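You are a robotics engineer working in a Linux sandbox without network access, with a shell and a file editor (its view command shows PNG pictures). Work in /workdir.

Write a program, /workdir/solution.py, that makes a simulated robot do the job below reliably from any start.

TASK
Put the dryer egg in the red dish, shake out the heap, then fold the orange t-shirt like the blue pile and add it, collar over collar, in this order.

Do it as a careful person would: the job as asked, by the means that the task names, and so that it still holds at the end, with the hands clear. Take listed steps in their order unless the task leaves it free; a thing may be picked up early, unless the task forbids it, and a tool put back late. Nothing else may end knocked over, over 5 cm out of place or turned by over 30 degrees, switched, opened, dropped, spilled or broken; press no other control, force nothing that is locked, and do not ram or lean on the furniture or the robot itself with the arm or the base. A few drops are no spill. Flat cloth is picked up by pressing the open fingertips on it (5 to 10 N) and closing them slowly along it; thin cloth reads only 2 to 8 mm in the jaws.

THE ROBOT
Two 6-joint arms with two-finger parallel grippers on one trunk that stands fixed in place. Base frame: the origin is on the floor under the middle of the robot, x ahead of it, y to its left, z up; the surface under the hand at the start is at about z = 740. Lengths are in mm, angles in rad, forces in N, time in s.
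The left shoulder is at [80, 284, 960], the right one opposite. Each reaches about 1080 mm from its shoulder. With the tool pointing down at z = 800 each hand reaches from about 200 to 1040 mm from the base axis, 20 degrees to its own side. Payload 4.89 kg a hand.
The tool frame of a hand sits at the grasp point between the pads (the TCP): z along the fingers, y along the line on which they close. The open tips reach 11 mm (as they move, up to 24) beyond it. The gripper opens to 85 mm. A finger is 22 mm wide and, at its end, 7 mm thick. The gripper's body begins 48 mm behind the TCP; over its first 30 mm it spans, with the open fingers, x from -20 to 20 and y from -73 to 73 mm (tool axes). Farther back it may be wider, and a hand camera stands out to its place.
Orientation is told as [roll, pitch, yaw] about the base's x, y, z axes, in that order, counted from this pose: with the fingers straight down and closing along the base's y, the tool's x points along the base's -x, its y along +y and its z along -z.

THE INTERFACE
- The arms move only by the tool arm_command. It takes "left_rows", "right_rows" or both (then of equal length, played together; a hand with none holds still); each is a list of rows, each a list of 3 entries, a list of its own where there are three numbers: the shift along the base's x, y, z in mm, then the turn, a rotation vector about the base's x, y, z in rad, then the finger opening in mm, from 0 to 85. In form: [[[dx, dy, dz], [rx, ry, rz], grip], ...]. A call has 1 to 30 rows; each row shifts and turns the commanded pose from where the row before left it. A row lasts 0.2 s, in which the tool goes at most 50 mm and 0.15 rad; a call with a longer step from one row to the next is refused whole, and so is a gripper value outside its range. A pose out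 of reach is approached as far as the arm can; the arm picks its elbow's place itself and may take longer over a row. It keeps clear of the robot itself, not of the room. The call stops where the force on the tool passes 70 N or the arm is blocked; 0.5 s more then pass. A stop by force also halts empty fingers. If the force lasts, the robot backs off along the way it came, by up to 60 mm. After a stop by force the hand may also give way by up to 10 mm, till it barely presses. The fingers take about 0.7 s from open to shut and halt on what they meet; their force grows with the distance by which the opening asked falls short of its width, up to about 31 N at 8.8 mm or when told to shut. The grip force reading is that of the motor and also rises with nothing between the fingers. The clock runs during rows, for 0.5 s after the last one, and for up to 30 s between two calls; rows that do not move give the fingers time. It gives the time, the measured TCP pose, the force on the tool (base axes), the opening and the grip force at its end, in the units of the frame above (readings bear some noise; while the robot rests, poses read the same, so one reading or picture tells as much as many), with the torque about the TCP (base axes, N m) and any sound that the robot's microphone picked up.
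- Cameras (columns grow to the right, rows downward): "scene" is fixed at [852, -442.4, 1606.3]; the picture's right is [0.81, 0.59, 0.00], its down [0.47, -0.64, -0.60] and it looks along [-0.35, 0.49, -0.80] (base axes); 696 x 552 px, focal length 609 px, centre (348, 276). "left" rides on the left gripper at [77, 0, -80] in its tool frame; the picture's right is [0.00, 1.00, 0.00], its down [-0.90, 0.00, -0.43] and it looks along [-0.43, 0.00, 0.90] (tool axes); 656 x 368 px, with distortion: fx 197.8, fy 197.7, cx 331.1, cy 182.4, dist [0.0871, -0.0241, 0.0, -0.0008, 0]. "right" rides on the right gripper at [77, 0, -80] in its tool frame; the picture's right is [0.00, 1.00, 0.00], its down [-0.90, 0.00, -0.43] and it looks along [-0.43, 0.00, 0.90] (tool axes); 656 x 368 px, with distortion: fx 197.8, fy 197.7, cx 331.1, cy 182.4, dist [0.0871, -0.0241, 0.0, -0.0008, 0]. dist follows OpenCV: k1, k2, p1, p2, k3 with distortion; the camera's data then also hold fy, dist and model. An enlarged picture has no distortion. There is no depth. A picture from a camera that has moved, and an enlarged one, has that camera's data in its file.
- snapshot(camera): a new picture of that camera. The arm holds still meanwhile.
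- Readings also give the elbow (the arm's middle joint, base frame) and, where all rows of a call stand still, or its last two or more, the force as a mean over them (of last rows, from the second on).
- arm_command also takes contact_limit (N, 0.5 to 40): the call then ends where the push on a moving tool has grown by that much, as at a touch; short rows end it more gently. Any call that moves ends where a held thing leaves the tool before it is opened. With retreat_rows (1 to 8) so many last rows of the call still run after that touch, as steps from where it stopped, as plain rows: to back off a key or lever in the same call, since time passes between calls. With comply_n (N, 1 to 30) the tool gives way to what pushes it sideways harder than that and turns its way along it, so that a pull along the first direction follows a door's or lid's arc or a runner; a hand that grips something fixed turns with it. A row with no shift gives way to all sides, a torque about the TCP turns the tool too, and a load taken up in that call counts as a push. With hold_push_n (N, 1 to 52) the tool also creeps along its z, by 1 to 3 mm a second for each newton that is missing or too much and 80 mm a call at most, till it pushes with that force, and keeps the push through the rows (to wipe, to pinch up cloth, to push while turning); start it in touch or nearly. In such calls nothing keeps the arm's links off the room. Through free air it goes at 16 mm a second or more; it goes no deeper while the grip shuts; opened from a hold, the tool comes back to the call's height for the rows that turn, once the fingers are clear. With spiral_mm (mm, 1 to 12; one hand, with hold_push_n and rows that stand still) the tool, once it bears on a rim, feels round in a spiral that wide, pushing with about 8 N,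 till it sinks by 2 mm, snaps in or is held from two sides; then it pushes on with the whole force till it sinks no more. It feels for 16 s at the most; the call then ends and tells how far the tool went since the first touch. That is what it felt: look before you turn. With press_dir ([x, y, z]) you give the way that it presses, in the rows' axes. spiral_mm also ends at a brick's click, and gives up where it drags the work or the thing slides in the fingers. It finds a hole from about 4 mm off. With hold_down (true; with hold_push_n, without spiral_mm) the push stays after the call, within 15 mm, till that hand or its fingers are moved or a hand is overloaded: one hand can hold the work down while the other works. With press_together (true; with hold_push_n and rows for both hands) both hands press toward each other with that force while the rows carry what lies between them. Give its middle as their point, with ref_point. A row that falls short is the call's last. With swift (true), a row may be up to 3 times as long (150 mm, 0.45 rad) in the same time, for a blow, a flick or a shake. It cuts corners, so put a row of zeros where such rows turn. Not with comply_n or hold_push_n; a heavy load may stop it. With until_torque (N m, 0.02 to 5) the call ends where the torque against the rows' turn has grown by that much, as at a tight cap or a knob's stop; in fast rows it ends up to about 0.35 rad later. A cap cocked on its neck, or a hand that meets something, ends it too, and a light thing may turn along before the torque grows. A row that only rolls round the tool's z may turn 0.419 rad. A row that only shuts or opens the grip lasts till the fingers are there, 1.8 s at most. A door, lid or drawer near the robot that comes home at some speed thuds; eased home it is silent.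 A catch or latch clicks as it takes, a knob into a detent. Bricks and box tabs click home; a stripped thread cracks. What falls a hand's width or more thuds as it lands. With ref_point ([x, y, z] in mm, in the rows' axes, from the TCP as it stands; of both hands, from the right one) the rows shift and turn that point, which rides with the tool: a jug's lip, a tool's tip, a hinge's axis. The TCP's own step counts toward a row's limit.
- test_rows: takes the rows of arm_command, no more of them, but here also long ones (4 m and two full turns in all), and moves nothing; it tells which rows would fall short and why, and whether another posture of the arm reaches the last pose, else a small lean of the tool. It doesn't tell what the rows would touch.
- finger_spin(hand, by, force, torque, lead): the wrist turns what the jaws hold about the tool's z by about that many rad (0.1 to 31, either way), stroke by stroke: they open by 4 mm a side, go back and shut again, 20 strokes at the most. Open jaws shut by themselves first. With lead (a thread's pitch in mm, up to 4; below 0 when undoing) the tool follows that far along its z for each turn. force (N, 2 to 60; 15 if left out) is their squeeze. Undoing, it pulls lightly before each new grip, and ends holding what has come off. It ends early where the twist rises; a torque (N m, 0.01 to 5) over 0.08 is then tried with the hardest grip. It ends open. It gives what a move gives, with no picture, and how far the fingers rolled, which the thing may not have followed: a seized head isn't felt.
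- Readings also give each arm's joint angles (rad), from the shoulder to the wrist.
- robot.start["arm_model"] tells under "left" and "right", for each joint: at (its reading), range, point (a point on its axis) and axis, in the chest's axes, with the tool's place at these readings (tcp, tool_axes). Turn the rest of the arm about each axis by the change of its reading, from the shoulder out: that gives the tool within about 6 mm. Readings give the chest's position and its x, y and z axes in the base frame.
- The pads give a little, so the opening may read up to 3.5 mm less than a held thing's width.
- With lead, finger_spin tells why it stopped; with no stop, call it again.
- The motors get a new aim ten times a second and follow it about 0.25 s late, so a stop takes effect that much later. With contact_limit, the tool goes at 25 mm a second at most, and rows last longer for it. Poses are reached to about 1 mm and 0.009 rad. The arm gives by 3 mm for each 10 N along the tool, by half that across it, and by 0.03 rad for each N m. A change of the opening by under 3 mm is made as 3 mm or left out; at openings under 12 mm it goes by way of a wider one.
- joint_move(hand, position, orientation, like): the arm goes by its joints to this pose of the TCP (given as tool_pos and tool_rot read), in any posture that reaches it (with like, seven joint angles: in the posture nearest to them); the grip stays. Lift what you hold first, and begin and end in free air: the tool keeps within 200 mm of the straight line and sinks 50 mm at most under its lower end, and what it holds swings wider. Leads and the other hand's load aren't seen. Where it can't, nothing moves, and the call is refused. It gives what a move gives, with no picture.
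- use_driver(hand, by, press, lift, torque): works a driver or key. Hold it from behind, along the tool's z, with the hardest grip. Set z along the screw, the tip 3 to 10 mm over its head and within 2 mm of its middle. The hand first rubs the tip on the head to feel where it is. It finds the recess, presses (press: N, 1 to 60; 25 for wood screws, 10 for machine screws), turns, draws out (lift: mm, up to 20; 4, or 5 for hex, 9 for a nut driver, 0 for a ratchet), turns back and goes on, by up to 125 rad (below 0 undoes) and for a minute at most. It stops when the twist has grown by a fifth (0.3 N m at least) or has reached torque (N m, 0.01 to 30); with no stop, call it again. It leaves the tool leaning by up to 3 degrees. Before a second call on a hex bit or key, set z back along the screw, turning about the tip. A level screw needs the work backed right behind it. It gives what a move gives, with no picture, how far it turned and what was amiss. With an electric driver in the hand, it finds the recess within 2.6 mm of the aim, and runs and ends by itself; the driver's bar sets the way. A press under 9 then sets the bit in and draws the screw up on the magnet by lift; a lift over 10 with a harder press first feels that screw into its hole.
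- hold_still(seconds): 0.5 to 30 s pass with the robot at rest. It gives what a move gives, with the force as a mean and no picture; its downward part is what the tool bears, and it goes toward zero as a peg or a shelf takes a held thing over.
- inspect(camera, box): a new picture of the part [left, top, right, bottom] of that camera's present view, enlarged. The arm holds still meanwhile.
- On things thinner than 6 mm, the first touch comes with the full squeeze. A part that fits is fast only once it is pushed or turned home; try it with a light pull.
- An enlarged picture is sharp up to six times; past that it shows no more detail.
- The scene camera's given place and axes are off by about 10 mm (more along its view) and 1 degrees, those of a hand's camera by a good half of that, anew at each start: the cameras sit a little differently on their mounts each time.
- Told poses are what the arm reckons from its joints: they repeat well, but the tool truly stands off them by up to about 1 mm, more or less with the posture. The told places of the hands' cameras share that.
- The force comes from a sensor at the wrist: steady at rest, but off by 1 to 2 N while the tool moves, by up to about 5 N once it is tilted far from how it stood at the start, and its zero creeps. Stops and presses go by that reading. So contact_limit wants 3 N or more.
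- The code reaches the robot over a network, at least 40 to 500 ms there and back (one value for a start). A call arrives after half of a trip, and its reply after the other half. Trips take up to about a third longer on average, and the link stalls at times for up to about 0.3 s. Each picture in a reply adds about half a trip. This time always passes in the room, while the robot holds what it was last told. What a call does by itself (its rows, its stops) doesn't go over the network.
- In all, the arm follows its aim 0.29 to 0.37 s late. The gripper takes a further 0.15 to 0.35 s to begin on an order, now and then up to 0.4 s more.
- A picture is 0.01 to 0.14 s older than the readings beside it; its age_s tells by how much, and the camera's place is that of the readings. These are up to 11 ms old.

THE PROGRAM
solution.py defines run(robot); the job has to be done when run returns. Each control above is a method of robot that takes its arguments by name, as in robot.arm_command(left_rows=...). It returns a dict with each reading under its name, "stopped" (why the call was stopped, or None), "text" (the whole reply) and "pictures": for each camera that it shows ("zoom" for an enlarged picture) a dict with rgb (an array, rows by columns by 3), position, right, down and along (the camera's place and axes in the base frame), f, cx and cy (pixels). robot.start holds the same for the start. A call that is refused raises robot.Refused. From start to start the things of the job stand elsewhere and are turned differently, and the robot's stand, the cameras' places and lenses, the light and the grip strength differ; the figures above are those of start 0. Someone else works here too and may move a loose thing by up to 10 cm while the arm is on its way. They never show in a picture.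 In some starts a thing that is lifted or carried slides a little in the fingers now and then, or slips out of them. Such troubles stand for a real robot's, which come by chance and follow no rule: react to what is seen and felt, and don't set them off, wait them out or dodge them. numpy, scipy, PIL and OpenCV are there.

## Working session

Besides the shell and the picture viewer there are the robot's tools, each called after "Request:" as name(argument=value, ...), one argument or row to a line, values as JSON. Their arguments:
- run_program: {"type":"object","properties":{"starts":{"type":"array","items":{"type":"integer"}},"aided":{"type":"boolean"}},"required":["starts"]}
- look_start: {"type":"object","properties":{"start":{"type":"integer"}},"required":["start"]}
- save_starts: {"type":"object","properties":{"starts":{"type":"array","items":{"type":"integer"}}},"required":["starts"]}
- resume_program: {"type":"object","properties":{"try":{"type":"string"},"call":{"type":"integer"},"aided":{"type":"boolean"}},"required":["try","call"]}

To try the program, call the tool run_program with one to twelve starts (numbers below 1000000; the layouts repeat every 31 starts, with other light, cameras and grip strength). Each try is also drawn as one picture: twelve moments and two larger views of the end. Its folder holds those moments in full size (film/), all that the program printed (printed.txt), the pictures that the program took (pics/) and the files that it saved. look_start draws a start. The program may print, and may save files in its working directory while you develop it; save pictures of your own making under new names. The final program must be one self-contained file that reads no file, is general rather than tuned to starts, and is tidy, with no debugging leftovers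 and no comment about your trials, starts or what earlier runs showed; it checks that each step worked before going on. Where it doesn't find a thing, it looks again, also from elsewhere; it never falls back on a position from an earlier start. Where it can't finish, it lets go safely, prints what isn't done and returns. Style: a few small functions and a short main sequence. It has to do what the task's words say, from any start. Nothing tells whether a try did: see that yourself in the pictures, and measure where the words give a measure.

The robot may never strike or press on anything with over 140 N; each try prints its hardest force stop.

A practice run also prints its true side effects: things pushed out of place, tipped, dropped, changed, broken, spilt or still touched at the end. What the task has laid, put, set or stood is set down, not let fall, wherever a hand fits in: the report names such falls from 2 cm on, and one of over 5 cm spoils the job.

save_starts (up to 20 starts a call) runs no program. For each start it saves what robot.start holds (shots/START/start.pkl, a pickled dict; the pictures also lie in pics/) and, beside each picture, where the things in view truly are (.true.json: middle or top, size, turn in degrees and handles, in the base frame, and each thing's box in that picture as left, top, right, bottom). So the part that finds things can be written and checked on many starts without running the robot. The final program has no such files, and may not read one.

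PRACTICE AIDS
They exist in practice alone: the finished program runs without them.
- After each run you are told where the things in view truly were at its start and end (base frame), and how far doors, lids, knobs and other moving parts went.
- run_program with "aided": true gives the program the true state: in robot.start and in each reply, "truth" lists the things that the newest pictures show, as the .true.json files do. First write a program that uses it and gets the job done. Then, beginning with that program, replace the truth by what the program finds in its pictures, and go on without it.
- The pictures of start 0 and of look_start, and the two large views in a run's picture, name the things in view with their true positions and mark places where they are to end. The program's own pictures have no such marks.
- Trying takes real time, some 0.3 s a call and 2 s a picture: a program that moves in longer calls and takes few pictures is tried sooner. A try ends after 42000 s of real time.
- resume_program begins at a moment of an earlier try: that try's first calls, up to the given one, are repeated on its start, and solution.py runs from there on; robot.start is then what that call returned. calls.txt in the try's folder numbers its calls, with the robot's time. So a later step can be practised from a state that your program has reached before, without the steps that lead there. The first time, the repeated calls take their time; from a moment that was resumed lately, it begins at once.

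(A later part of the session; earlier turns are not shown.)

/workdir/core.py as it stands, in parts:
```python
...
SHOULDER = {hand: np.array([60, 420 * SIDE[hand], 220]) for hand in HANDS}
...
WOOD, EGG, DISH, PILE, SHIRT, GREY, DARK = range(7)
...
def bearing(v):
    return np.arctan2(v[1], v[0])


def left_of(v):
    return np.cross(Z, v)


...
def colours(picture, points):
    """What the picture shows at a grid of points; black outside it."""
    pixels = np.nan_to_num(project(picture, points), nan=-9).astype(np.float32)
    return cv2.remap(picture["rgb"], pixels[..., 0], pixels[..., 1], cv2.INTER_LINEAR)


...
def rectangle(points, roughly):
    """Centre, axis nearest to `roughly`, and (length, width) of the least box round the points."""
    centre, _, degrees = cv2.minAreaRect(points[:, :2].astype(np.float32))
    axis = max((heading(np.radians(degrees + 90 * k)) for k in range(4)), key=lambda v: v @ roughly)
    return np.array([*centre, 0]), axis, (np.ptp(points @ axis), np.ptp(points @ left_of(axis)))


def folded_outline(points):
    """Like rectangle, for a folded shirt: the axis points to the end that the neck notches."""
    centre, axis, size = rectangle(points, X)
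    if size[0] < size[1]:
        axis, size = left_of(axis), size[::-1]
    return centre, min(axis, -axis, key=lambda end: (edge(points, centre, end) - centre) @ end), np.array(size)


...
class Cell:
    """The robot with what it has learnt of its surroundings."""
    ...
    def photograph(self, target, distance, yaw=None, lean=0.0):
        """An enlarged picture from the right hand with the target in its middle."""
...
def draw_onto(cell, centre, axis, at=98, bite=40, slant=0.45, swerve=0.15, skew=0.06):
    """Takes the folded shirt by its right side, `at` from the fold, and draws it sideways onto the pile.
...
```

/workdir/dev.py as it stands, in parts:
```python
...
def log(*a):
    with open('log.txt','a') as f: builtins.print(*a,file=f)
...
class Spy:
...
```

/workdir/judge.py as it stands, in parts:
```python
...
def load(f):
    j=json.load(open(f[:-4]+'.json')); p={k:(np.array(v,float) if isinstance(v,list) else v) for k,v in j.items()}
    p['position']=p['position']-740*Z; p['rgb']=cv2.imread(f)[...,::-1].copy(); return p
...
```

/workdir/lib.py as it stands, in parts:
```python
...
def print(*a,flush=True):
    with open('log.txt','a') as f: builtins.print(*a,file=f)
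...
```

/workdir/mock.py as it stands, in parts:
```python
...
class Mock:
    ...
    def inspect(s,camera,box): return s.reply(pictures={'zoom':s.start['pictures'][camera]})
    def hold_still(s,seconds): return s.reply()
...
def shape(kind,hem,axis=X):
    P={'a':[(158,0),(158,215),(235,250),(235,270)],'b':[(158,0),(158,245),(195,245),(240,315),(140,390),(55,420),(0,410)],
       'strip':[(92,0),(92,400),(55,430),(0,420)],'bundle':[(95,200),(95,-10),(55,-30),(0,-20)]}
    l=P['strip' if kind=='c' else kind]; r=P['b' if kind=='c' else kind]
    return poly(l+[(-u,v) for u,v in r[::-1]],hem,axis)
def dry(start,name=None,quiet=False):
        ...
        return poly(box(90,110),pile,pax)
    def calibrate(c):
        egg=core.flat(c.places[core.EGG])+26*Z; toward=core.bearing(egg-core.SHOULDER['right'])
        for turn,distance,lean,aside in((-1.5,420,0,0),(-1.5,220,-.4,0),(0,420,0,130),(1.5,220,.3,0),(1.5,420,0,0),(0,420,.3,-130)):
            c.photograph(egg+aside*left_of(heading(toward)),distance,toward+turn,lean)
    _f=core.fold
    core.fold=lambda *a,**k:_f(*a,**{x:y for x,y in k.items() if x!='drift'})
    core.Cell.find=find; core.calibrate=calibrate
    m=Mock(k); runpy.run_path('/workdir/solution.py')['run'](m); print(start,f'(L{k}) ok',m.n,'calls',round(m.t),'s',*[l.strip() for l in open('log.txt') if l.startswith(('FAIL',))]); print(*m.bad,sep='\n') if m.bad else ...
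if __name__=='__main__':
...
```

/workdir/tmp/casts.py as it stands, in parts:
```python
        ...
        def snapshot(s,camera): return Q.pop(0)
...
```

View /workdir/tmp/v.png

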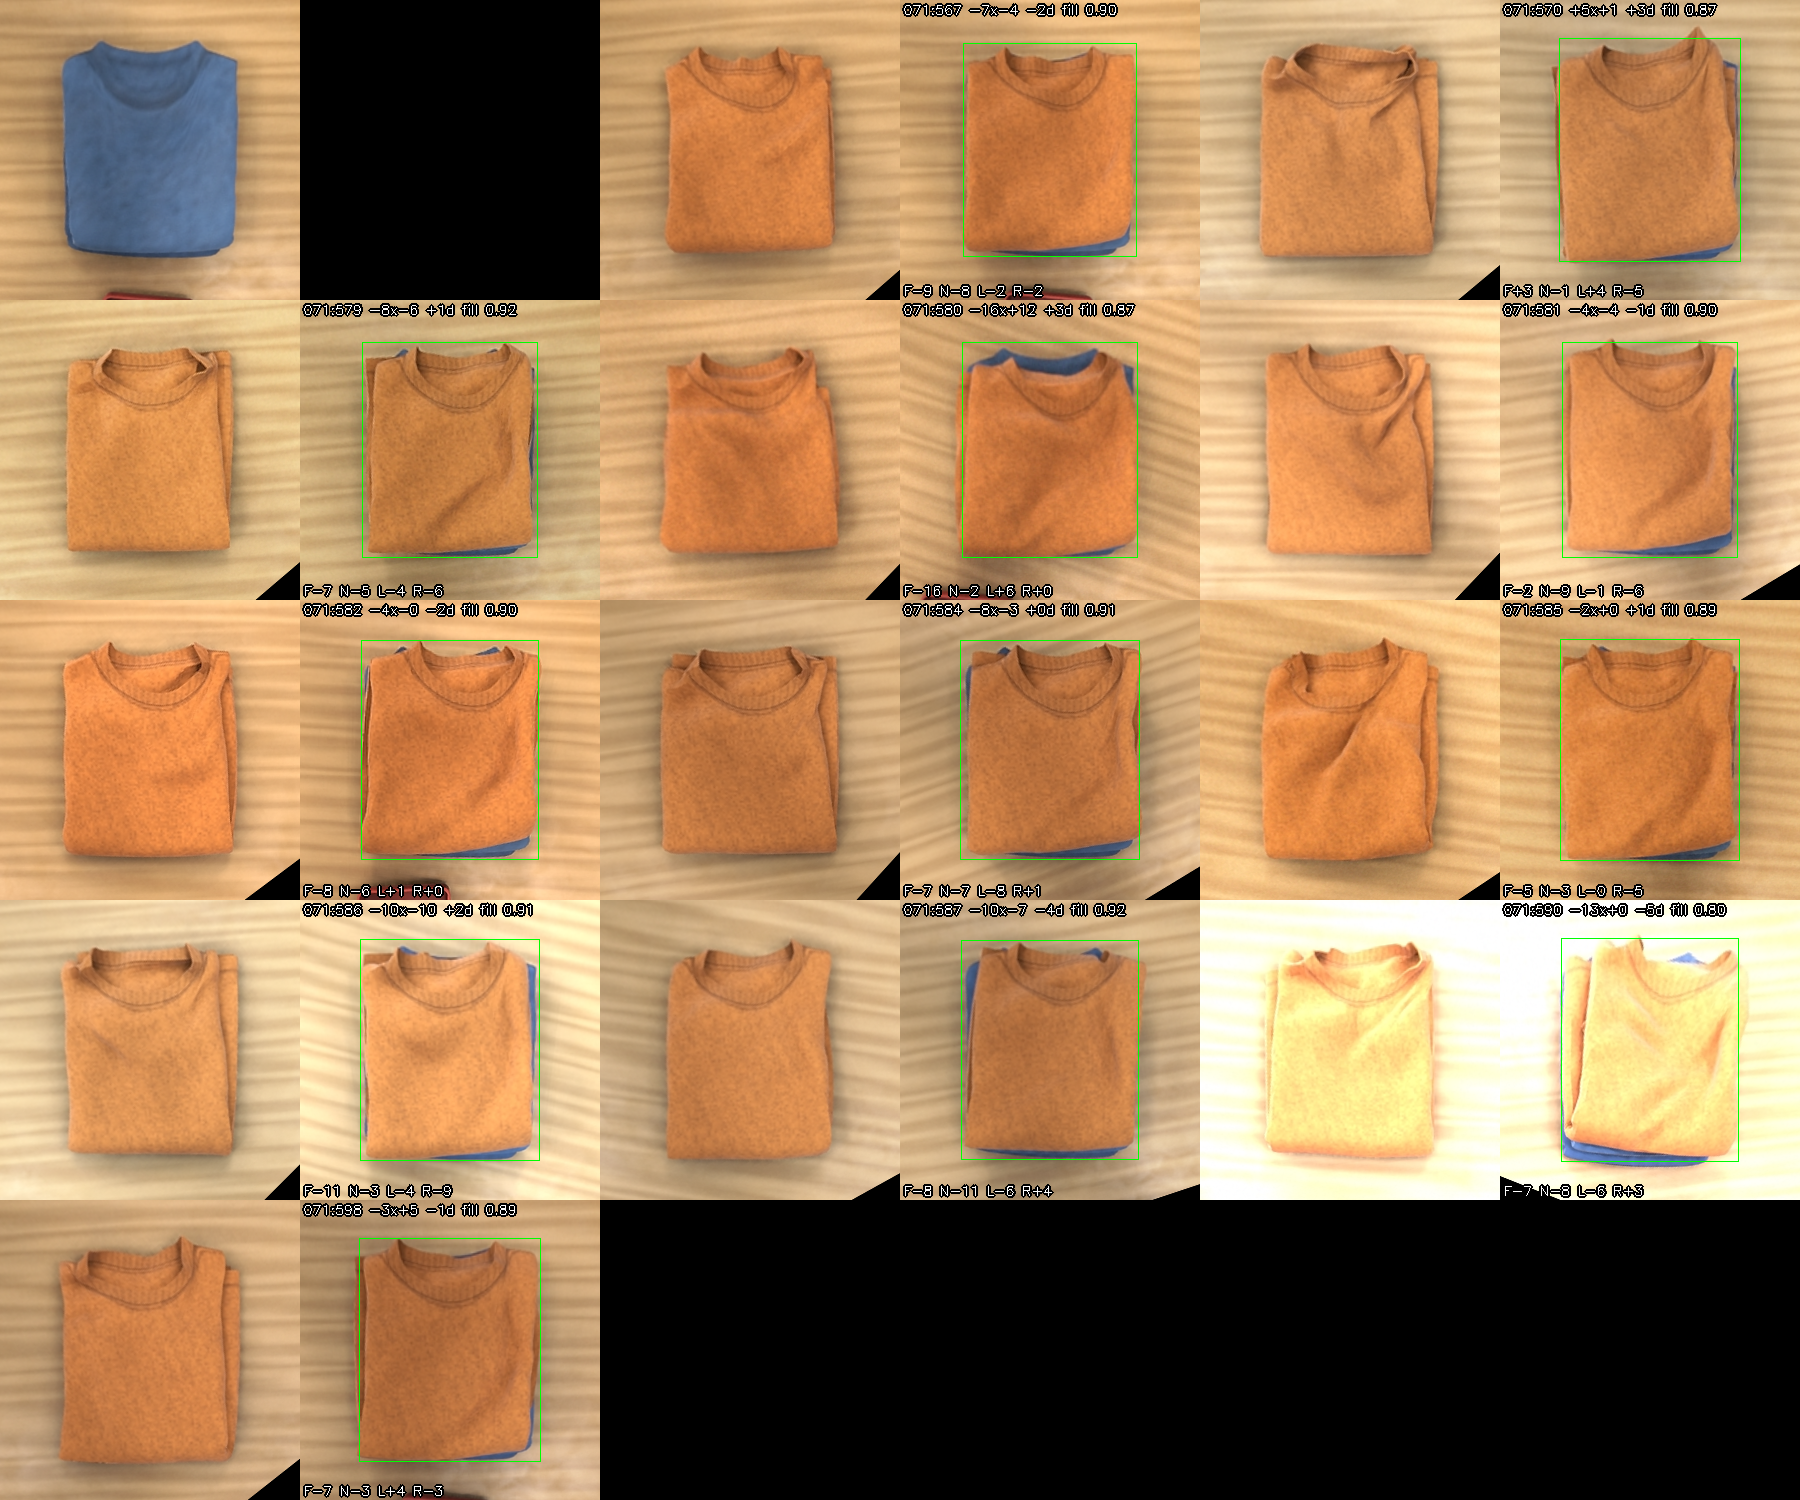

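```bash
cd /workdir && cat dev.py | head -60; ls -d runs/*_start{1,32,63,94,125,156,187,218,249,280,311,342,373,404,435,466,497,528,559,590,621} 2>/dev/null | tr '\n' ' '; echo; tail -22 runs/068_start621/calls.txt | cut -c1-200; ls tmp/*.py | tr '\n' ' '
```

```text
"""Logging wrapper for practice runs."""
import sys,os,time,builtins,pickle,inspect as _i
import numpy as np, cv2, core
np.set_printoptions(precision=1,suppress=True,linewidth=200)
def log(*a):
    with open('log.txt','a') as f: builtins.print(*a,file=f)
SKIP=('go','run','<module>','move','reach','persist','<lambda>','g','plan_view')
def stack(): return [x.function for x in _i.stack(0)[1:12] if x.function not in SKIP and os.path.basename(x.filename) in('core.py','solution.py')]
class Spy:
    def __init__(s,robot):
        s.r=robot; s.start=robot.start; s.Refused=robot.Refused; s.t0=time.time(); s.T={}; s.n=0; s.note(robot.start); s.cell=None
    def note(s,r):
        seen=set()
        for t in r.get('truth',[]):
            if t['name'] not in seen: s.T[t['name']]=t; seen.add(t['name'])
    def __getattr__(s,k):
        f=getattr(s.r,k)
        def g(**kw):
            r=f(**kw); s.note(r); s.n+=1
            who='<'.join(stack())
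            if k=='arm_command':
                notes=[l for l in r['text'].split('\n') if not l.startswith(('left_','right_','clock','chest')) and 'joints allow' not in l and l!=r['stopped']]
                log(f"{s.n} [{r.get('clock')}|{time.time()-s.t0:.0f}] {who}",*[f"{h[0].upper()}{np.round(r[h+'_tool_pos']).astype(int)} r{np.round(r[h+'_tool_rot'],2).tolist()} w{r[h+'_gripper_width']} F{np.array(r[h+'_force'])}" for h in('left','right') if h+'_rows' in kw],r['stopped'] or '',*notes)
            elif 'truth' in r and 'orange t-shirt' in s.T and k=='inspect' and 'calibrate' not in who and 'egg' not in who:
                t=s.T['orange t-shirt']; log(s.n,'   shirt',{k:(np.array(v).astype(int).tolist() if isinstance(v,list) else v) for k,v in t.items() if k not in('name','box')})
            return r
        return g
_pv=core.plan_view; count=[0]
def plan_view(picture,centre,half,step):
    pts,rgb=_pv(picture,centre,half,step); count[0]+=1
    fr=[x for x in _i.stack(0)[1:6]]; who=[x for x in stack() if x!='find']; kind=next((x.frame.f_locals['kind'] for x in fr if x.function=='find'),0)
    name=f'top_{count[0]:02d}_{who[0] if who else "end"}_{kind}'
    pickle.dump((pts[0,0],step,rgb),open(name+'.pkl','wb')); return pts,rgb
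core.plan_view=plan_view
def relief(c,target,tag):
    """three views for an offline height map"""
    side=core.left_of(core.unit(core.flat(target-core.SHOULDER['right'])))
    P=[c.photograph(target+a*side,380) for a in(-75,75,0)]
    pickle.dump((target,P),open(f'relief_{tag}.pkl','wb'))
def keep(c,tag):
    d={k:v for k,v in c.__dict__.items() if k not in('robot','state','lookouts')}
    pickle.dump(d,open(f'cell_{tag}.pkl','wb')); log('KEPT',tag,'after call',c.robot.n)
def restore(c,f):
    d=pickle.load(open(f,'rb')); c.__dict__.update(d)
runs/012_start1 runs/015_start32 runs/016_start94 runs/018_start125 runs/020_start187 runs/020_start218 runs/025_start187 runs/026_start187 runs/027_start187 runs/028_start187 runs/030_start373 runs/042_start435 runs/048_start466 runs/061_start497 runs/064_start528 runs/065_start559 runs/067_start590 runs/068_start590 runs/068_start621 runs/071_start590 
118 236.6 s arm_command
119 239.4 s arm_command
120 239.6 s snapshot
121 242.4 s arm_command
122 244.1 s arm_command
123 245.9 s arm_command
124 247.3 s arm_command
125 250.9 s arm_command
126 251.1 s inspect
127 255.3 s arm_command
128 255.6 s inspect
129 259.8 s arm_command
130 260.1 s inspect
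131 263.1 s arm_command
132 265.0 s arm_command
133 268.9 s arm_command
134 276.0 s arm_command
135 277.8 s arm_command
136 279.1 s arm_command
137 282.3 s arm_command
138 282.6 s inspect
139 287.1 s arm_command
tmp/allzoom.py tmp/ana.py tmp/bluestick.py tmp/cal.py tmp/casts.py tmp/castview.py tmp/col.py tmp/core_015.py tmp/core_016.py tmp/core_019.py tmp/core_020.py tmp/drag.py tmp/drift.py tmp/driver_draw.py tmp/driver_flat.py tmp/driver_full.py tmp/driver_loss.py tmp/driver_side.py tmp/flats.py tmp/g.py tmp/glare.py tmp/glare2.py tmp/heaps.py tmp/hv.py tmp/keep.py tmp/lastviews.py tmp/lay.py tmp/lefts.py tmp/m590.py tmp/masks.py tmp/maskview.py tmp/neck.py tmp/neck3.py tmp/neckpics.py tmp/necks.py tmp/neckstat.py tmp/old_core.py tmp/one.py tmp/over.py tmp/p590.py tmp/p590b.py tmp/probe.py tmp/pw.py tmp/reg.py tmp/replay477.py tmp/seq.py tmp/sides.py tmp/slide.py tmp/sol_016.py tmp/sol_030.py tmp/sol_038.py tmp/sol_042.py tmp/sol_048.py tmp/sol_053.py tmp/sol_061.py tmp/sol_062.py tmp/sol_065.py tmp/sol_068.py tmp/sol_070.py tmp/sol_071.py tmp/stages.py tmp/stats.py tmp/sv.py tmp/tips.py tmp/tops.py tmp/tops2.py tmp/turns.py tmp/woods.py tmp/z590.py 
```

```bash
cd /workdir && python judge.py '061_start497,064_start528,065_start559,068_start621,071_start590' 420 4 b
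```

```text
061_start497 pile 220x176 -14x+11 -6d fill 0.84 F-6 N-11 L+0 R+9 stick [19, 4, 3, 3] 
064_start528 pile 228x182 -20x+6 -3d fill 0.85 F-19 N-10 L+0 R+4 stick [14, 5, 1, 2] 
065_start559 pile 227x181 -18x-0 -3d fill 0.87 F-17 N-9 L-9 R+7 stick [17, 0, 1, 3] 
068_start621 pile 230x183 -5x+8 -4d fill 0.83 F+1 N-12 L+4 R+4 stick [21, 5, 1, 3] 
071_start590 pile 223x178 -13x+0 -5d fill 0.80 F-7 N-8 L-6 R+3 stick [23, 1, 3, 3] 
```

View /workdir/tmp/v.png

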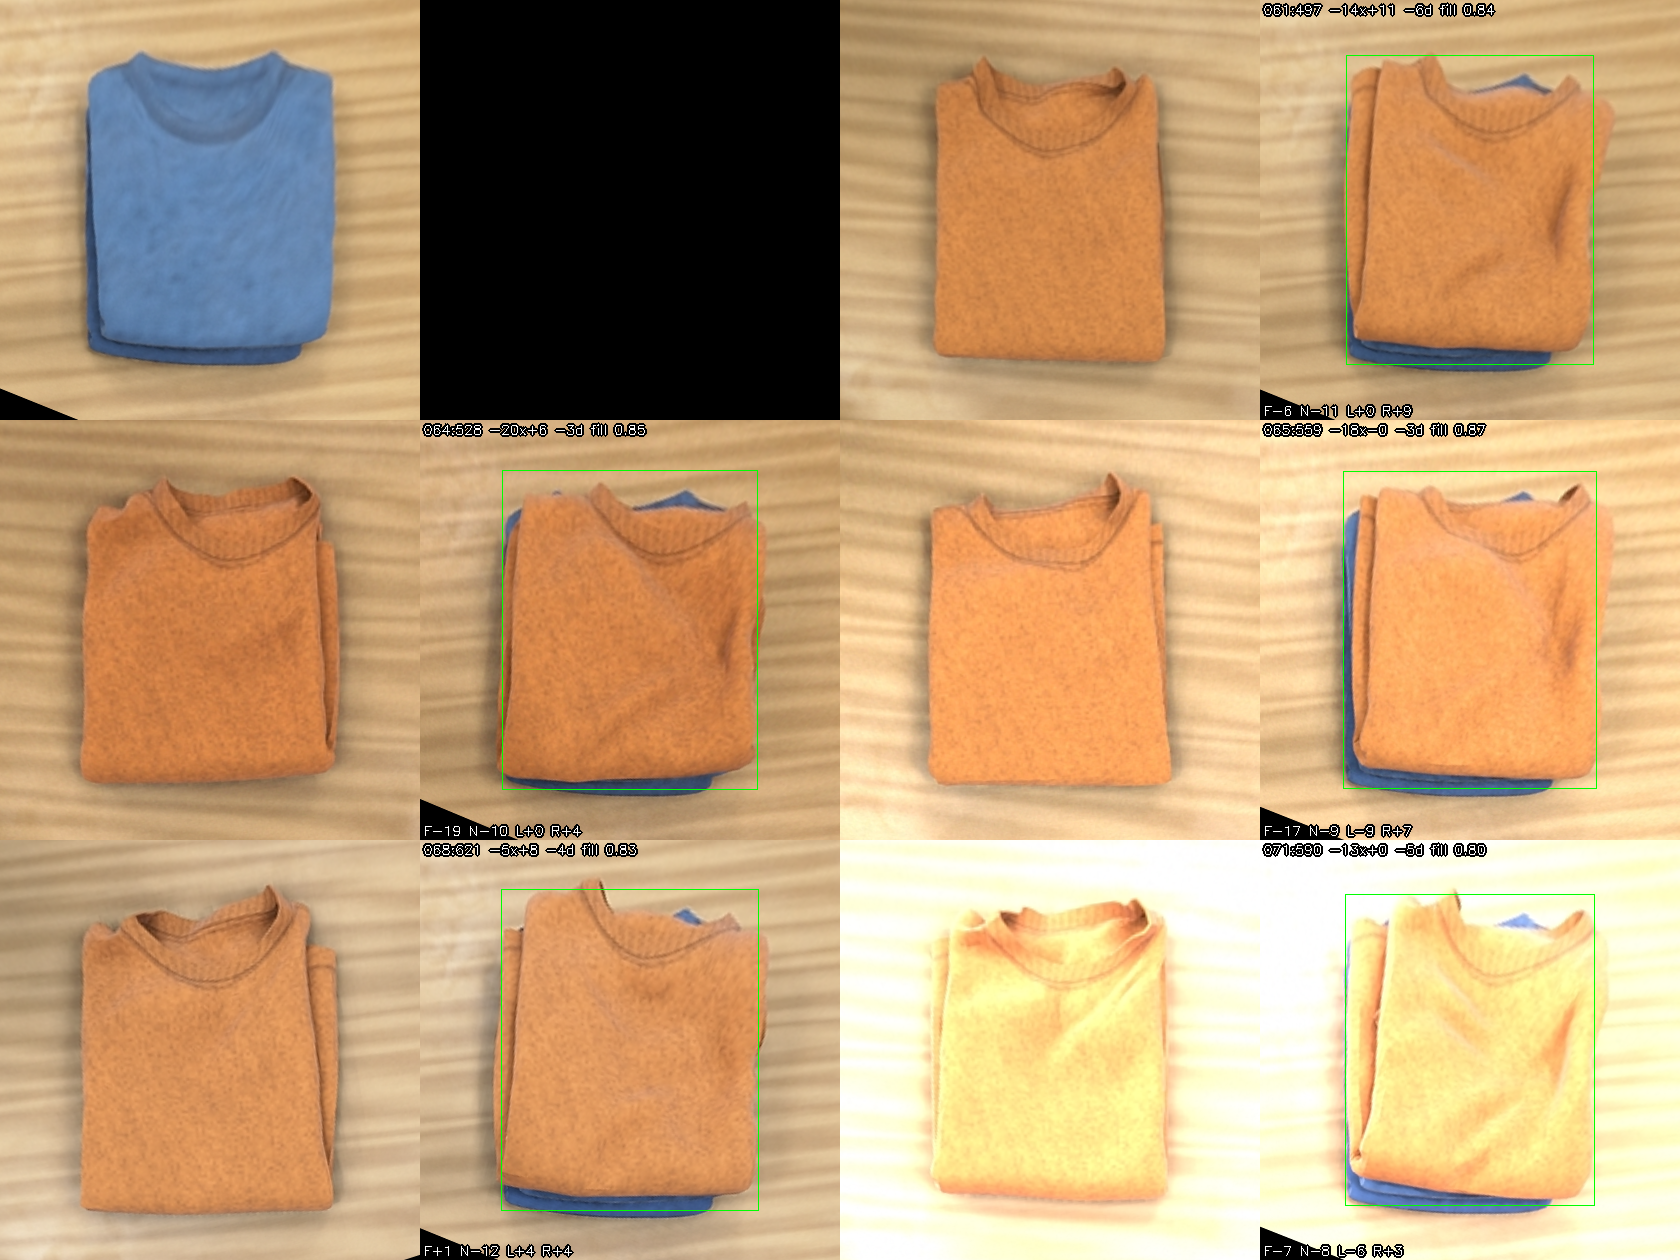

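```bash
cd /workdir && ls runs/068_start621 runs/068_start621/film; cat tmp/driver_draw.py; python - <<'E'
import json,glob
for f in sorted(glob.glob('/workdir/runs/068_start621/pics/*_zoom.json'))[-4:]:
    j=json.load(open(f)); print(f[-13:],j['position'],j['along'])
print(json.load(open('/workdir/runs/068_start621/pics/000_scene.json')))
E
```

```text
runs/068_start621:
calls.txt
film
film.png
pics
printed.txt
solution.py

runs/068_start621/film:
00_0s.png
01_16s.png
02_34s.png
03_61s.png
04_82s.png
05_100s.png
06_122s.png
07_145s.png
08_171s.png
09_215s.png
10_255s.png
11_287s.png
import sys,os,pickle,traceback,inspect; sys.path.insert(0,'/workdir')
import dev
from dev import log
from core import *
import core
SUBS=[]
def run(robot):
    S=int(os.getcwd().split('start')[-1]); spy=dev.Spy(robot); spy.start=dict(robot.start,**robot.hold_still(seconds=0.5)); c=Cell(spy)
    d=pickle.load(open(f'/workdir/tmp/draw_{S}.pkl','rb')); c.mount,c.wood,c.fold_size=d['mount'],d['wood'],d['size']
    find=c.find; c.find=lambda *a: d['cloth']
    src=inspect.getsource(core.draw_onto)
    for a,b in SUBS:
        assert a in src; src=src.replace(a,b)
    exec(src,core.__dict__); log(SUBS)
    core.draw_onto(c,d['centre'],d['axis'])
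    c.find=find; c.places[SHIRT]=d['centre']; c.pile=d['centre'],d['axis']; c.persist(check_pile,1)
    p=c.photograph(d['centre']+45*Z,400); t=np.linspace(150,-150,400)
    im=colours(p,d['centre']+48*Z+t[:,None,None]*d['axis']+t[None,:,None]*left_of(d['axis']))[...,::-1].copy()
    w,l=d['size'][1]/1.5,d['size'][0]/1.5; cv2.rectangle(im,(int(200-w),int(200-l)),(int(200+w),int(200+l)),(0,255,0),1); cv2.imwrite('end.png',im)
157_zoom.json [496.1, 188.1, 1143.5] [0.2968, 0.4191, -0.8581]
160_zoom.json [857.0, -208.5, 1110.3] [0.7215, 0.1948, -0.6645]
162_zoom.json [483.7, 194.2, 1143.0] [0.2938, 0.4254, -0.856]
171_zoom.json [858.7, -207.0, 1129.5] [0.7224, 0.192, -0.6643]
{'position': [938.5, 507.6, 1559.4], 'right': [-0.8196, 0.573, 0.0], 'down': [0.4059, 0.5806, -0.7059], 'along': [-0.4044, -0.5785, -0.7084], 'f': 564.3, 'cx': 348.0, 'cy': 276.0, 'age_s': 0.028}
```

View /workdir/runs/068_start621/film.png

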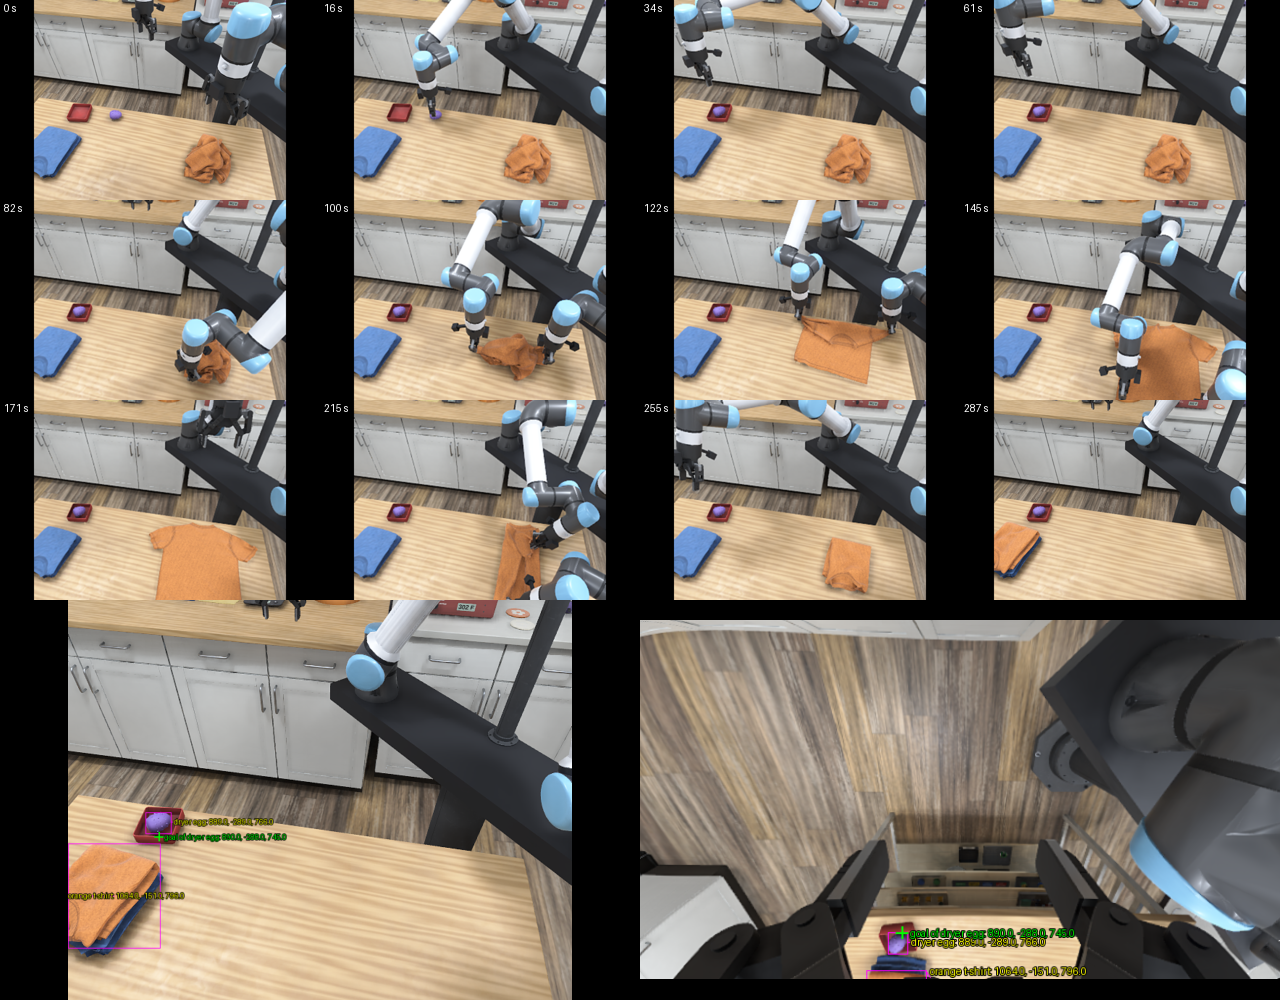

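```bash
cd /workdir && grep -n inspect runs/065_start559/calls.txt | tail -5; grep -n inspect runs/064_start528/calls.txt | tail -5;  grep -n inspect runs/071_start590/calls.txt | tail -5; cat > tmp/driver_far.py <<'E'
import sys,os,pickle,inspect; sys.path.insert(0,'/workdir')
import dev
from dev import log
from core import *
import core
SUBS=[]
def run(robot):
    S=int(os.getcwd().split('start')[-1]); spy=dev.Spy(robot); spy.start=dict(robot.start,**robot.hold_still(seconds=0.5)); c=Cell(spy)
    f=f'/workdir/tmp/far_{S}.pkl'
    if not os.path.exists(f):
        for s in(survey,calibrate,choose_work_area): s(c)
        centre,axis,size=folded_outline(c.find(PILE,34,400)); cloth=c.find(SHIRT,18,400)
        pickle.dump(({k:v for k,v in c.__dict__.items() if k not in('robot','state','lookouts','aim')},centre,axis,cloth),open(f,'wb'))
    d,centre,axis,cloth=pickle.load(open(f,'rb')); c.__dict__.update(d)
    find=c.find; c.find=lambda *a: cloth
    src=inspect.getsource(core.draw_onto)
    for a,b in SUBS:
        assert a in src,a; src=src.replace(a,b)
    exec(src,core.__dict__); log(SUBS)
    let_go=c.let_go
    def lg(*a,**k):
        spy.snapshot(camera='right'); spy.snapshot(camera='scene'); let_go(*a,**k)
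    c.let_go=lg
    core.draw_onto(c,centre,axis)
    c.find=find
    # a view from as far out as the arm gets
    ims=[]
    for yaw in (None,bearing(centre-SHOULDER['right'])+np.pi):
        p=c.photograph(centre+45*Z,400 if yaw is None else 330,yaw); t=np.linspace(150,-150,400)
        im=colours(p,centre+52*Z+t[:,None,None]*axis+t[None,:,None]*left_of(axis))[...,::-1].copy(); log('camera',p['position'])
        w,l=c.fold_size[1]/1.5,c.fold_size[0]/1.5; cv2.rectangle(im,(int(200-w),int(200-l)),(int(200+w),int(200+l)),(0,255,0),1); ims.append(im)
    cv2.imwrite('end.png',np.hstack(ims))
    t=spy.T.get('orange t-shirt'); print('pile',centre.round(),np.degrees(bearing(axis)).round(1),c.fold_size.round())
    for k,v in t.items():
        a=np.array(v) if isinstance(v,list) else None
        if a is not None and a.shape[-1]==3: print(k,np.round((a-centre)@np.array([axis,left_of(axis),Z]).T).tolist())
E
cp tmp/driver_far.py solution.py
```

```text
117:117 228.7 s inspect
130:130 257.8 s inspect
132:132 262.2 s inspect
134:134 266.5 s inspect
142:142 287.5 s inspect
114:114 215.3 s inspect
127:127 239.2 s inspect
129:129 243.2 s inspect
131:131 247.3 s inspect
139:139 268.2 s inspect
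115:115 239.2 s inspect
128:128 270.4 s inspect
130:130 275.1 s inspect
132:132 279.9 s inspect
140:140 302.6 s inspect
```

Request:
resume_program(
  try="068_start621",
  call=126,
  aided=true,
)

```text
start 621: the program ran to its end; ended at 337 s after 47 calls; force stops 0; side effects: none; picture: runs/072_start621/film.png
truly, at the start (base frame, mm): dryer egg middle [747.0, -166.0, 761.0], turned -124.0 degrees; egg dish top [890.0, -288.0, 745.0], turned -38.0 degrees; orange t-shirt middle [533.0, 276.0, 771.0], its own corners (two of the hem, then the upper outer ends) [[523.0, 244.0, 748.0], [544.0, 260.0, 741.0], [637.0, 271.0, 741.0], [437.0, 315.0, 742.0]], the middle of its top edge [545.0, 321.0, 742.0], 22% lying open
truly, at the end (base frame, mm): dryer egg middle [889.0, -289.0, 766.0], turned -93.0 degrees; egg dish top [890.0, -288.0, 745.0], turned -38.0 degrees; orange t-shirt middle [1068.0, -153.0, 794.0], its own corners (two of the hem, then the upper outer ends) [[1118.0, -85.0, 790.0], [1162.0, -145.0, 789.0], [1045.0, -85.0, 791.0], [1130.0, -184.0, 796.0]], the middle of its top edge [1166.0, -102.0, 783.0], 27% lying open; folded blue t-shirt middle [1077.0, -144.0, 771.0], turned -52.0 degrees; folded blue t-shirt middle [1077.0, -147.0, 750.0], turned -55.0 degrees; red dish middle [890.0, -288.0, 755.0], turned -38.0 degrees
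pile [1068. -151.    0.] 37.1 [230. 182.]
centre [-1.0, -2.0, 794.0]
corners [[100.0, -97.0, 787.0], [110.0, 63.0, 794.0], [-88.0, 96.0, 791.0], [-101.0, -79.0, 793.0]]
own_corners [[80.0, 23.0, 790.0], [79.0, -52.0, 789.0], [21.0, 67.0, 791.0], [29.0, -64.0, 796.0]]
neck [108.0, -20.0, 783.0]
```

```bash
cd /workdir && ls runs/072_start621 runs/072_start621/pics | tail -50 | tr '\n' ' '; tail -16 runs/072_start621/log.txt | cut -c1-260; python - <<'E'
import cv2,glob,numpy as np
r='/workdir/runs/072_start621'
a=cv2.imread(r+'/end.png'); R=cv2.imread(sorted(glob.glob(r+'/pics/*_right.png'))[-1]); S=cv2.imread(sorted(glob.glob(r+'/pics/*_scene.png'))[-1])
R=cv2.resize(R,(800,449)); top=np.vstack([a,R]); S=cv2.resize(S,(1070,849)); cv2.imwrite('/workdir/tmp/v.png',np.hstack([top,S]))
E
```

```text
top_01_survey_0.pkl top_02_survey_0.pkl top_03_survey_0.pkl top_04_survey_0.pkl top_05_choose_work_area_2.pkl top_06_choose_work_area_3.pkl top_07_end_3.pkl top_08_end_4.pkl  runs/072_start621/pics: 158_zoom.json 158_zoom.png 162_left.json 162_left.png 163_right.json 163_right.png 165_left.json 165_left.png 166_right.json 166_right.png 170_zoom.json 170_zoom.png 173_zoom.json 173_zoom.png 175_zoom.json 175_zoom.png 177_zoom.json 177_zoom.png 181_zoom.json 181_zoom.png 184_zoom.json 184_zoom.png 186_zoom.json 186_zoom.png 188_zoom.json 188_zoom.png 190_zoom.json 190_zoom.png 192_zoom.json 192_zoom.png 195_zoom.json 195_zoom.png 200_right.json 200_right.png 202_scene.json 202_scene.png 206_zoom.json 206_zoom.png 210_zoom.json 210_zoom.png 32    shirt {'centre': [537, 286, 753], 'corners': [[676, 298, 750], [575, 411, 745], [408, 292, 765], [515, 153, 752]], 'top_z': 772.0, 'own_corners': [[581, 359, 749], [624, 310, 749], [505, 351, 751], [602, 264, 754]], 'lies_open': 0.27, 'neck':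 [630, 351, 
[]
33 [311.9|56] travel<scoop L[ 330  580 1064] r[0.0, 0.0, -0.8] w84.8 F[0.5 0.  0.1] R[590 206 897] r[0.27, -0.54, 0.53] w70.3 F[ 1.1 -0.8  0.4] 
34 [313.9|66] scoop R[590 206 768] r[0.27, -0.54, 0.53] w70.3 F[ 0.9 -0.5  4. ] 
35 [317.9|110] scoop R[569 226 771] r[0.27, -0.55, 0.52] w6.7 F[ 3.  -3.3  9.8] 
36 [325.0|188]  R[1082 -223  815] r[0.01, -1.01, 0.64] w6.7 F[-0.6 -0.2  4. ] 
39 [327.6|225] let_go<lg R[1093 -238  812] r[0.02, -1.0, 0.64] w35.9 F[ 0.7 -0.9  0.2] 
40 [328.9|236] let_go<lg R[1077 -251  870] r[0.02, -1.0, 0.64] w35.7 F[ 1.5 -2.1 -1. ] 
41 [331.8|238] travel<photograph L[ 330  580 1064] r[0.0, 0.0, -0.8] w84.8 F[ 0.3 -0.1  0.2] R[ 958 -181 1078] r[-0.0, -0.4, 0.26] w85.3 F[ 0.7 -1.7 -0.8] 
42    shirt {'centre': [1068, -153, 794], 'corners': [[1206, -168, 787], [1118, -34, 794], [940, -128, 791], [1035, -275, 793]], 'top_z': 814.0, 'own_corners': [[1118, -85, 790], [1162, -145, 789], [1045, -85, 791], [1130, -184, 796]], 'lies_open': 0.27, 'neck
camera [ 860.3 -207.7  380.5]
43 [334.0|241] travel<photograph L[ 330  580 1064] r[0.0, 0.0, -0.8] w84.8 F[-0.2  0.3  0.3] R[ 960 -183 1070] r[0.0, -0.32, 0.61] w85.3 F[ 0.6 -1.   0.1]  right hand out of reach, approached as far as the arm can: row 4 (row 4: joint 3 at its end (1 is at the
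44 [335.1|241] photograph L[ 330  580 1065] r[0.0, 0.0, -0.8] w84.8 F[-0.1 -0.3  0.4] 
45 [336.4|242] photograph R[ 960 -183 1068] r[-0.0, -0.31, 0.64] w85.3 F[ 0.5 -1.3 -0.2]  right hand out of reach, approached as far as the arm can: row 1 (row 1: joint 3 at its end (1 is at the shoulder); short by 3.0 mm and 0.087 rad)
46    shirt {'centre': [1068, -153, 794], 'corners': [[1206, -168, 787], [1118, -34, 794], [940, -128, 791], [1035, -275, 793]], 'top_z': 814.0, 'own_corners': [[1118, -85, 790], [1162, -145, 789], [1045, -85, 791], [1130, -184, 796]], 'lies_open': 0.27, 'neck
camera [ 882.2 -241.9  380.4]
```

View /workdir/tmp/v.png

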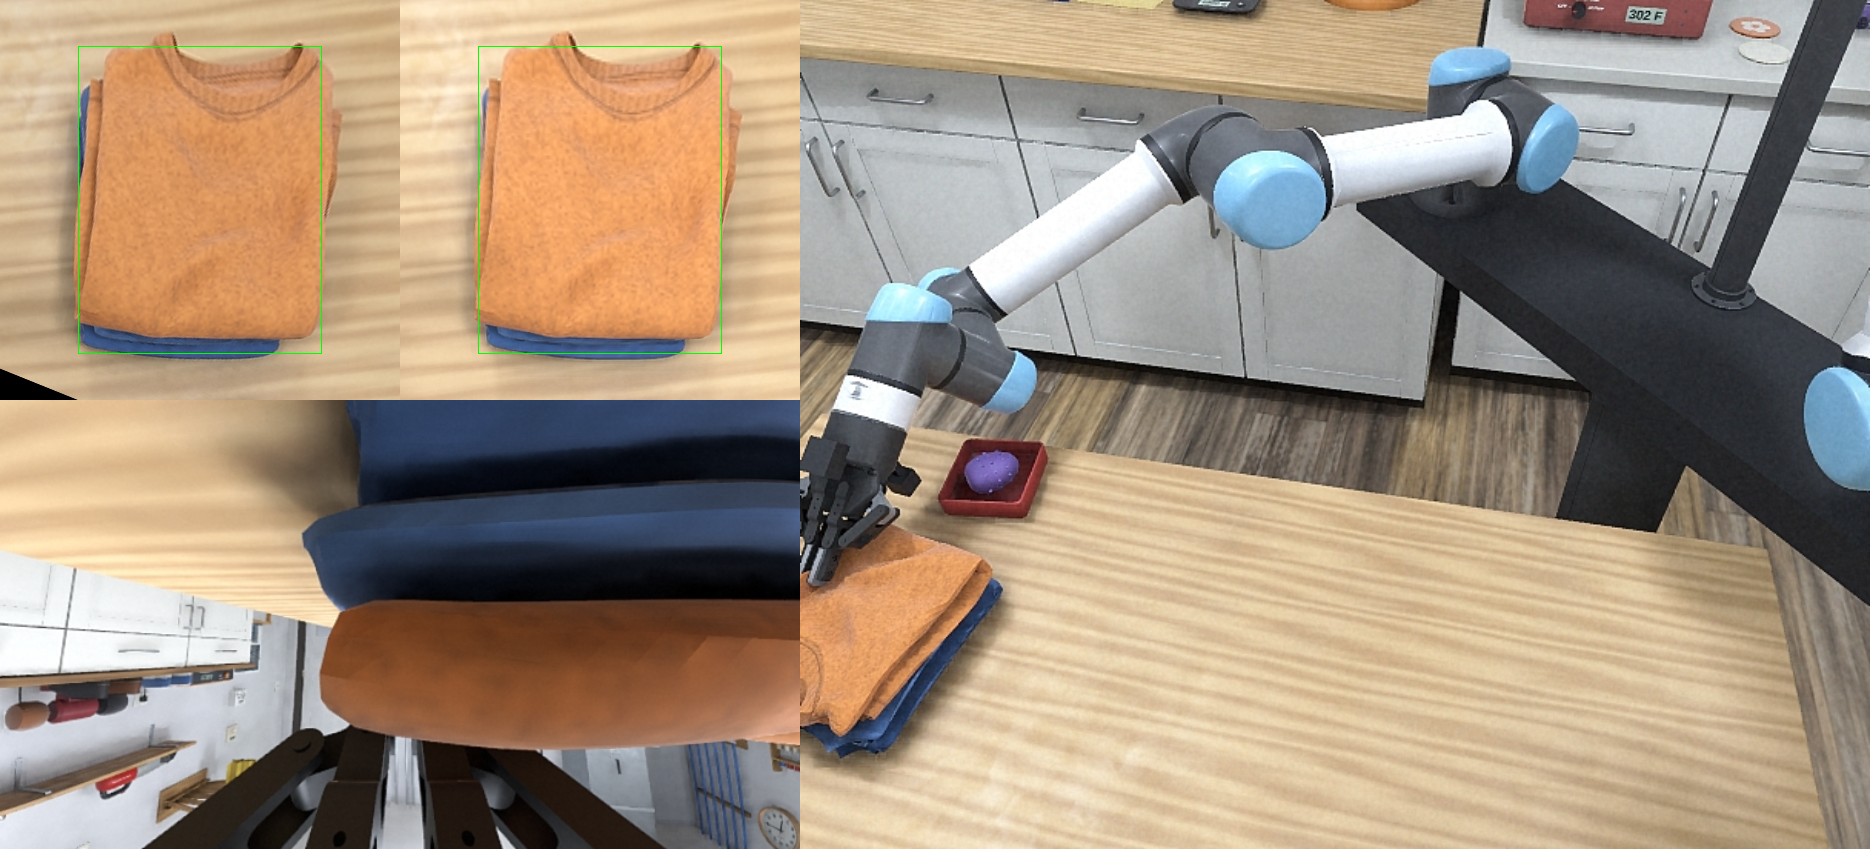

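```bash
cd /workdir && cat > tmp/setsubs.py <<'E'
import sys,re
s=open('/workdir/tmp/driver_far.py').read()
s=s.replace('SUBS=[]','SUBS='+sys.argv[1]).replace("for yaw in (None,bearing(centre-SHOULDER['right'])+np.pi):","for yaw in (None,):").replace("spy.snapshot(camera='right'); spy.snapshot(camera='scene'); ","")
open('/workdir/solution.py','w').write(s)
E
python tmp/setsubs.py "[('(1 - 2 * lean)','(1 - 6 * lean)')]"
```

```text
(no output)
```

Request:
resume_program(
  try="068_start621",
  call=126,
  aided=true,
)

```text
start 621: the program ran to its end; ended at 276 s after 10 calls; force stops 0; side effects: none; picture: runs/073_start621/film.png
truly, at the start (base frame, mm): dryer egg middle [747.0, -166.0, 761.0], turned -124.0 degrees; egg dish top [890.0, -288.0, 745.0], turned -38.0 degrees; orange t-shirt middle [533.0, 276.0, 771.0], its own corners (two of the hem, then the upper outer ends) [[523.0, 244.0, 748.0], [544.0, 260.0, 741.0], [637.0, 271.0, 741.0], [437.0, 315.0, 742.0]], the middle of its top edge [545.0, 321.0, 742.0], 22% lying open
truly, at the end (base frame, mm): dryer egg middle [889.0, -289.0, 766.0], turned -93.0 degrees; egg dish top [890.0, -288.0, 745.0], turned -38.0 degrees; orange t-shirt middle [1066.0, -154.0, 795.0], its own corners (two of the hem, then the upper outer ends) [[1112.0, -81.0, 791.0], [1159.0, -142.0, 789.0], [1039.0, -85.0, 792.0], [1129.0, -182.0, 797.0]], the middle of its top edge [1160.0, -101.0, 783.0], 26% lying open; folded blue t-shirt middle [1077.0, -144.0, 771.0], turned -53.0 degrees; folded blue t-shirt middle [1077.0, -147.0, 750.0], turned -55.0 degrees; red dish middle [890.0, -288.0, 755.0], turned -38.0 degrees
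pile [1068. -151.    0.] 37.1 [230. 182.]
centre [-3.0, -1.0, 795.0]
corners [[98.0, -92.0, 788.0], [104.0, 70.0, 789.0], [-94.0, 91.0, 791.0], [-99.0, -86.0, 792.0]]
own_corners [[77.0, 29.0, 791.0], [78.0, -48.0, 789.0], [17.0, 70.0, 792.0], [30.0, -61.0, 797.0]]
neck [103.0, -16.0, 783.0]
```

```bash
cd /workdir && python tmp/setsubs.py "[('    trail, laid =','    at=82\n    trail, laid =')]"
```

```text
(no output)
```

Request:
resume_program(
  try="068_start621",
  call=126,
  aided=true,
)

```text
start 621: the program ran to its end; ended at 275 s after 9 calls; force stops 0; side effects: none; picture: runs/074_start621/film.png
truly, at the start (base frame, mm): dryer egg middle [747.0, -166.0, 761.0], turned -124.0 degrees; egg dish top [890.0, -288.0, 745.0], turned -38.0 degrees; orange t-shirt middle [533.0, 276.0, 771.0], its own corners (two of the hem, then the upper outer ends) [[523.0, 244.0, 748.0], [544.0, 260.0, 741.0], [637.0, 271.0, 741.0], [437.0, 315.0, 742.0]], the middle of its top edge [545.0, 321.0, 742.0], 22% lying open
truly, at the end (base frame, mm): dryer egg middle [889.0, -289.0, 766.0], turned -93.0 degrees; egg dish top [890.0, -288.0, 745.0], turned -38.0 degrees; orange t-shirt middle [1049.0, -159.0, 796.0], its own corners (two of the hem, then the upper outer ends) [[1087.0, -82.0, 794.0], [1111.0, -131.0, 793.0], [1013.0, -95.0, 791.0], [1114.0, -175.0, 814.0]], the middle of its top edge [1138.0, -99.0, 793.0], 24% lying open; folded blue t-shirt middle [1077.0, -144.0, 771.0], turned -53.0 degrees; folded blue t-shirt middle [1077.0, -147.0, 750.0], turned -55.0 degrees; red dish middle [890.0, -288.0, 755.0], turned -38.0 degrees
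pile [1068. -151.    0.] 37.1 [230. 182.]
centre [-20.0, 5.0, 796.0]
corners [[-97.0, -95.0, 796.0], [83.0, -34.0, 797.0], [78.0, 87.0, 787.0], [-121.0, 77.0, 783.0]]
own_corners [[57.0, 44.0, 794.0], [46.0, -10.0, 793.0], [-10.0, 78.0, 791.0], [22.0, -47.0, 814.0]]
neck [87.0, -1.0, 793.0]
```

```bash
cd /workdir && cp core.py solution.py && python - <<'E'
import cv2,glob,numpy as np
cv2.imwrite('/workdir/tmp/v.png',np.hstack([cv2.imread(f)[:,:400] for f in sorted(glob.glob('/workdir/runs/07[2-9]_start621/end.png'))]))
E
```

```text
(no output)
```

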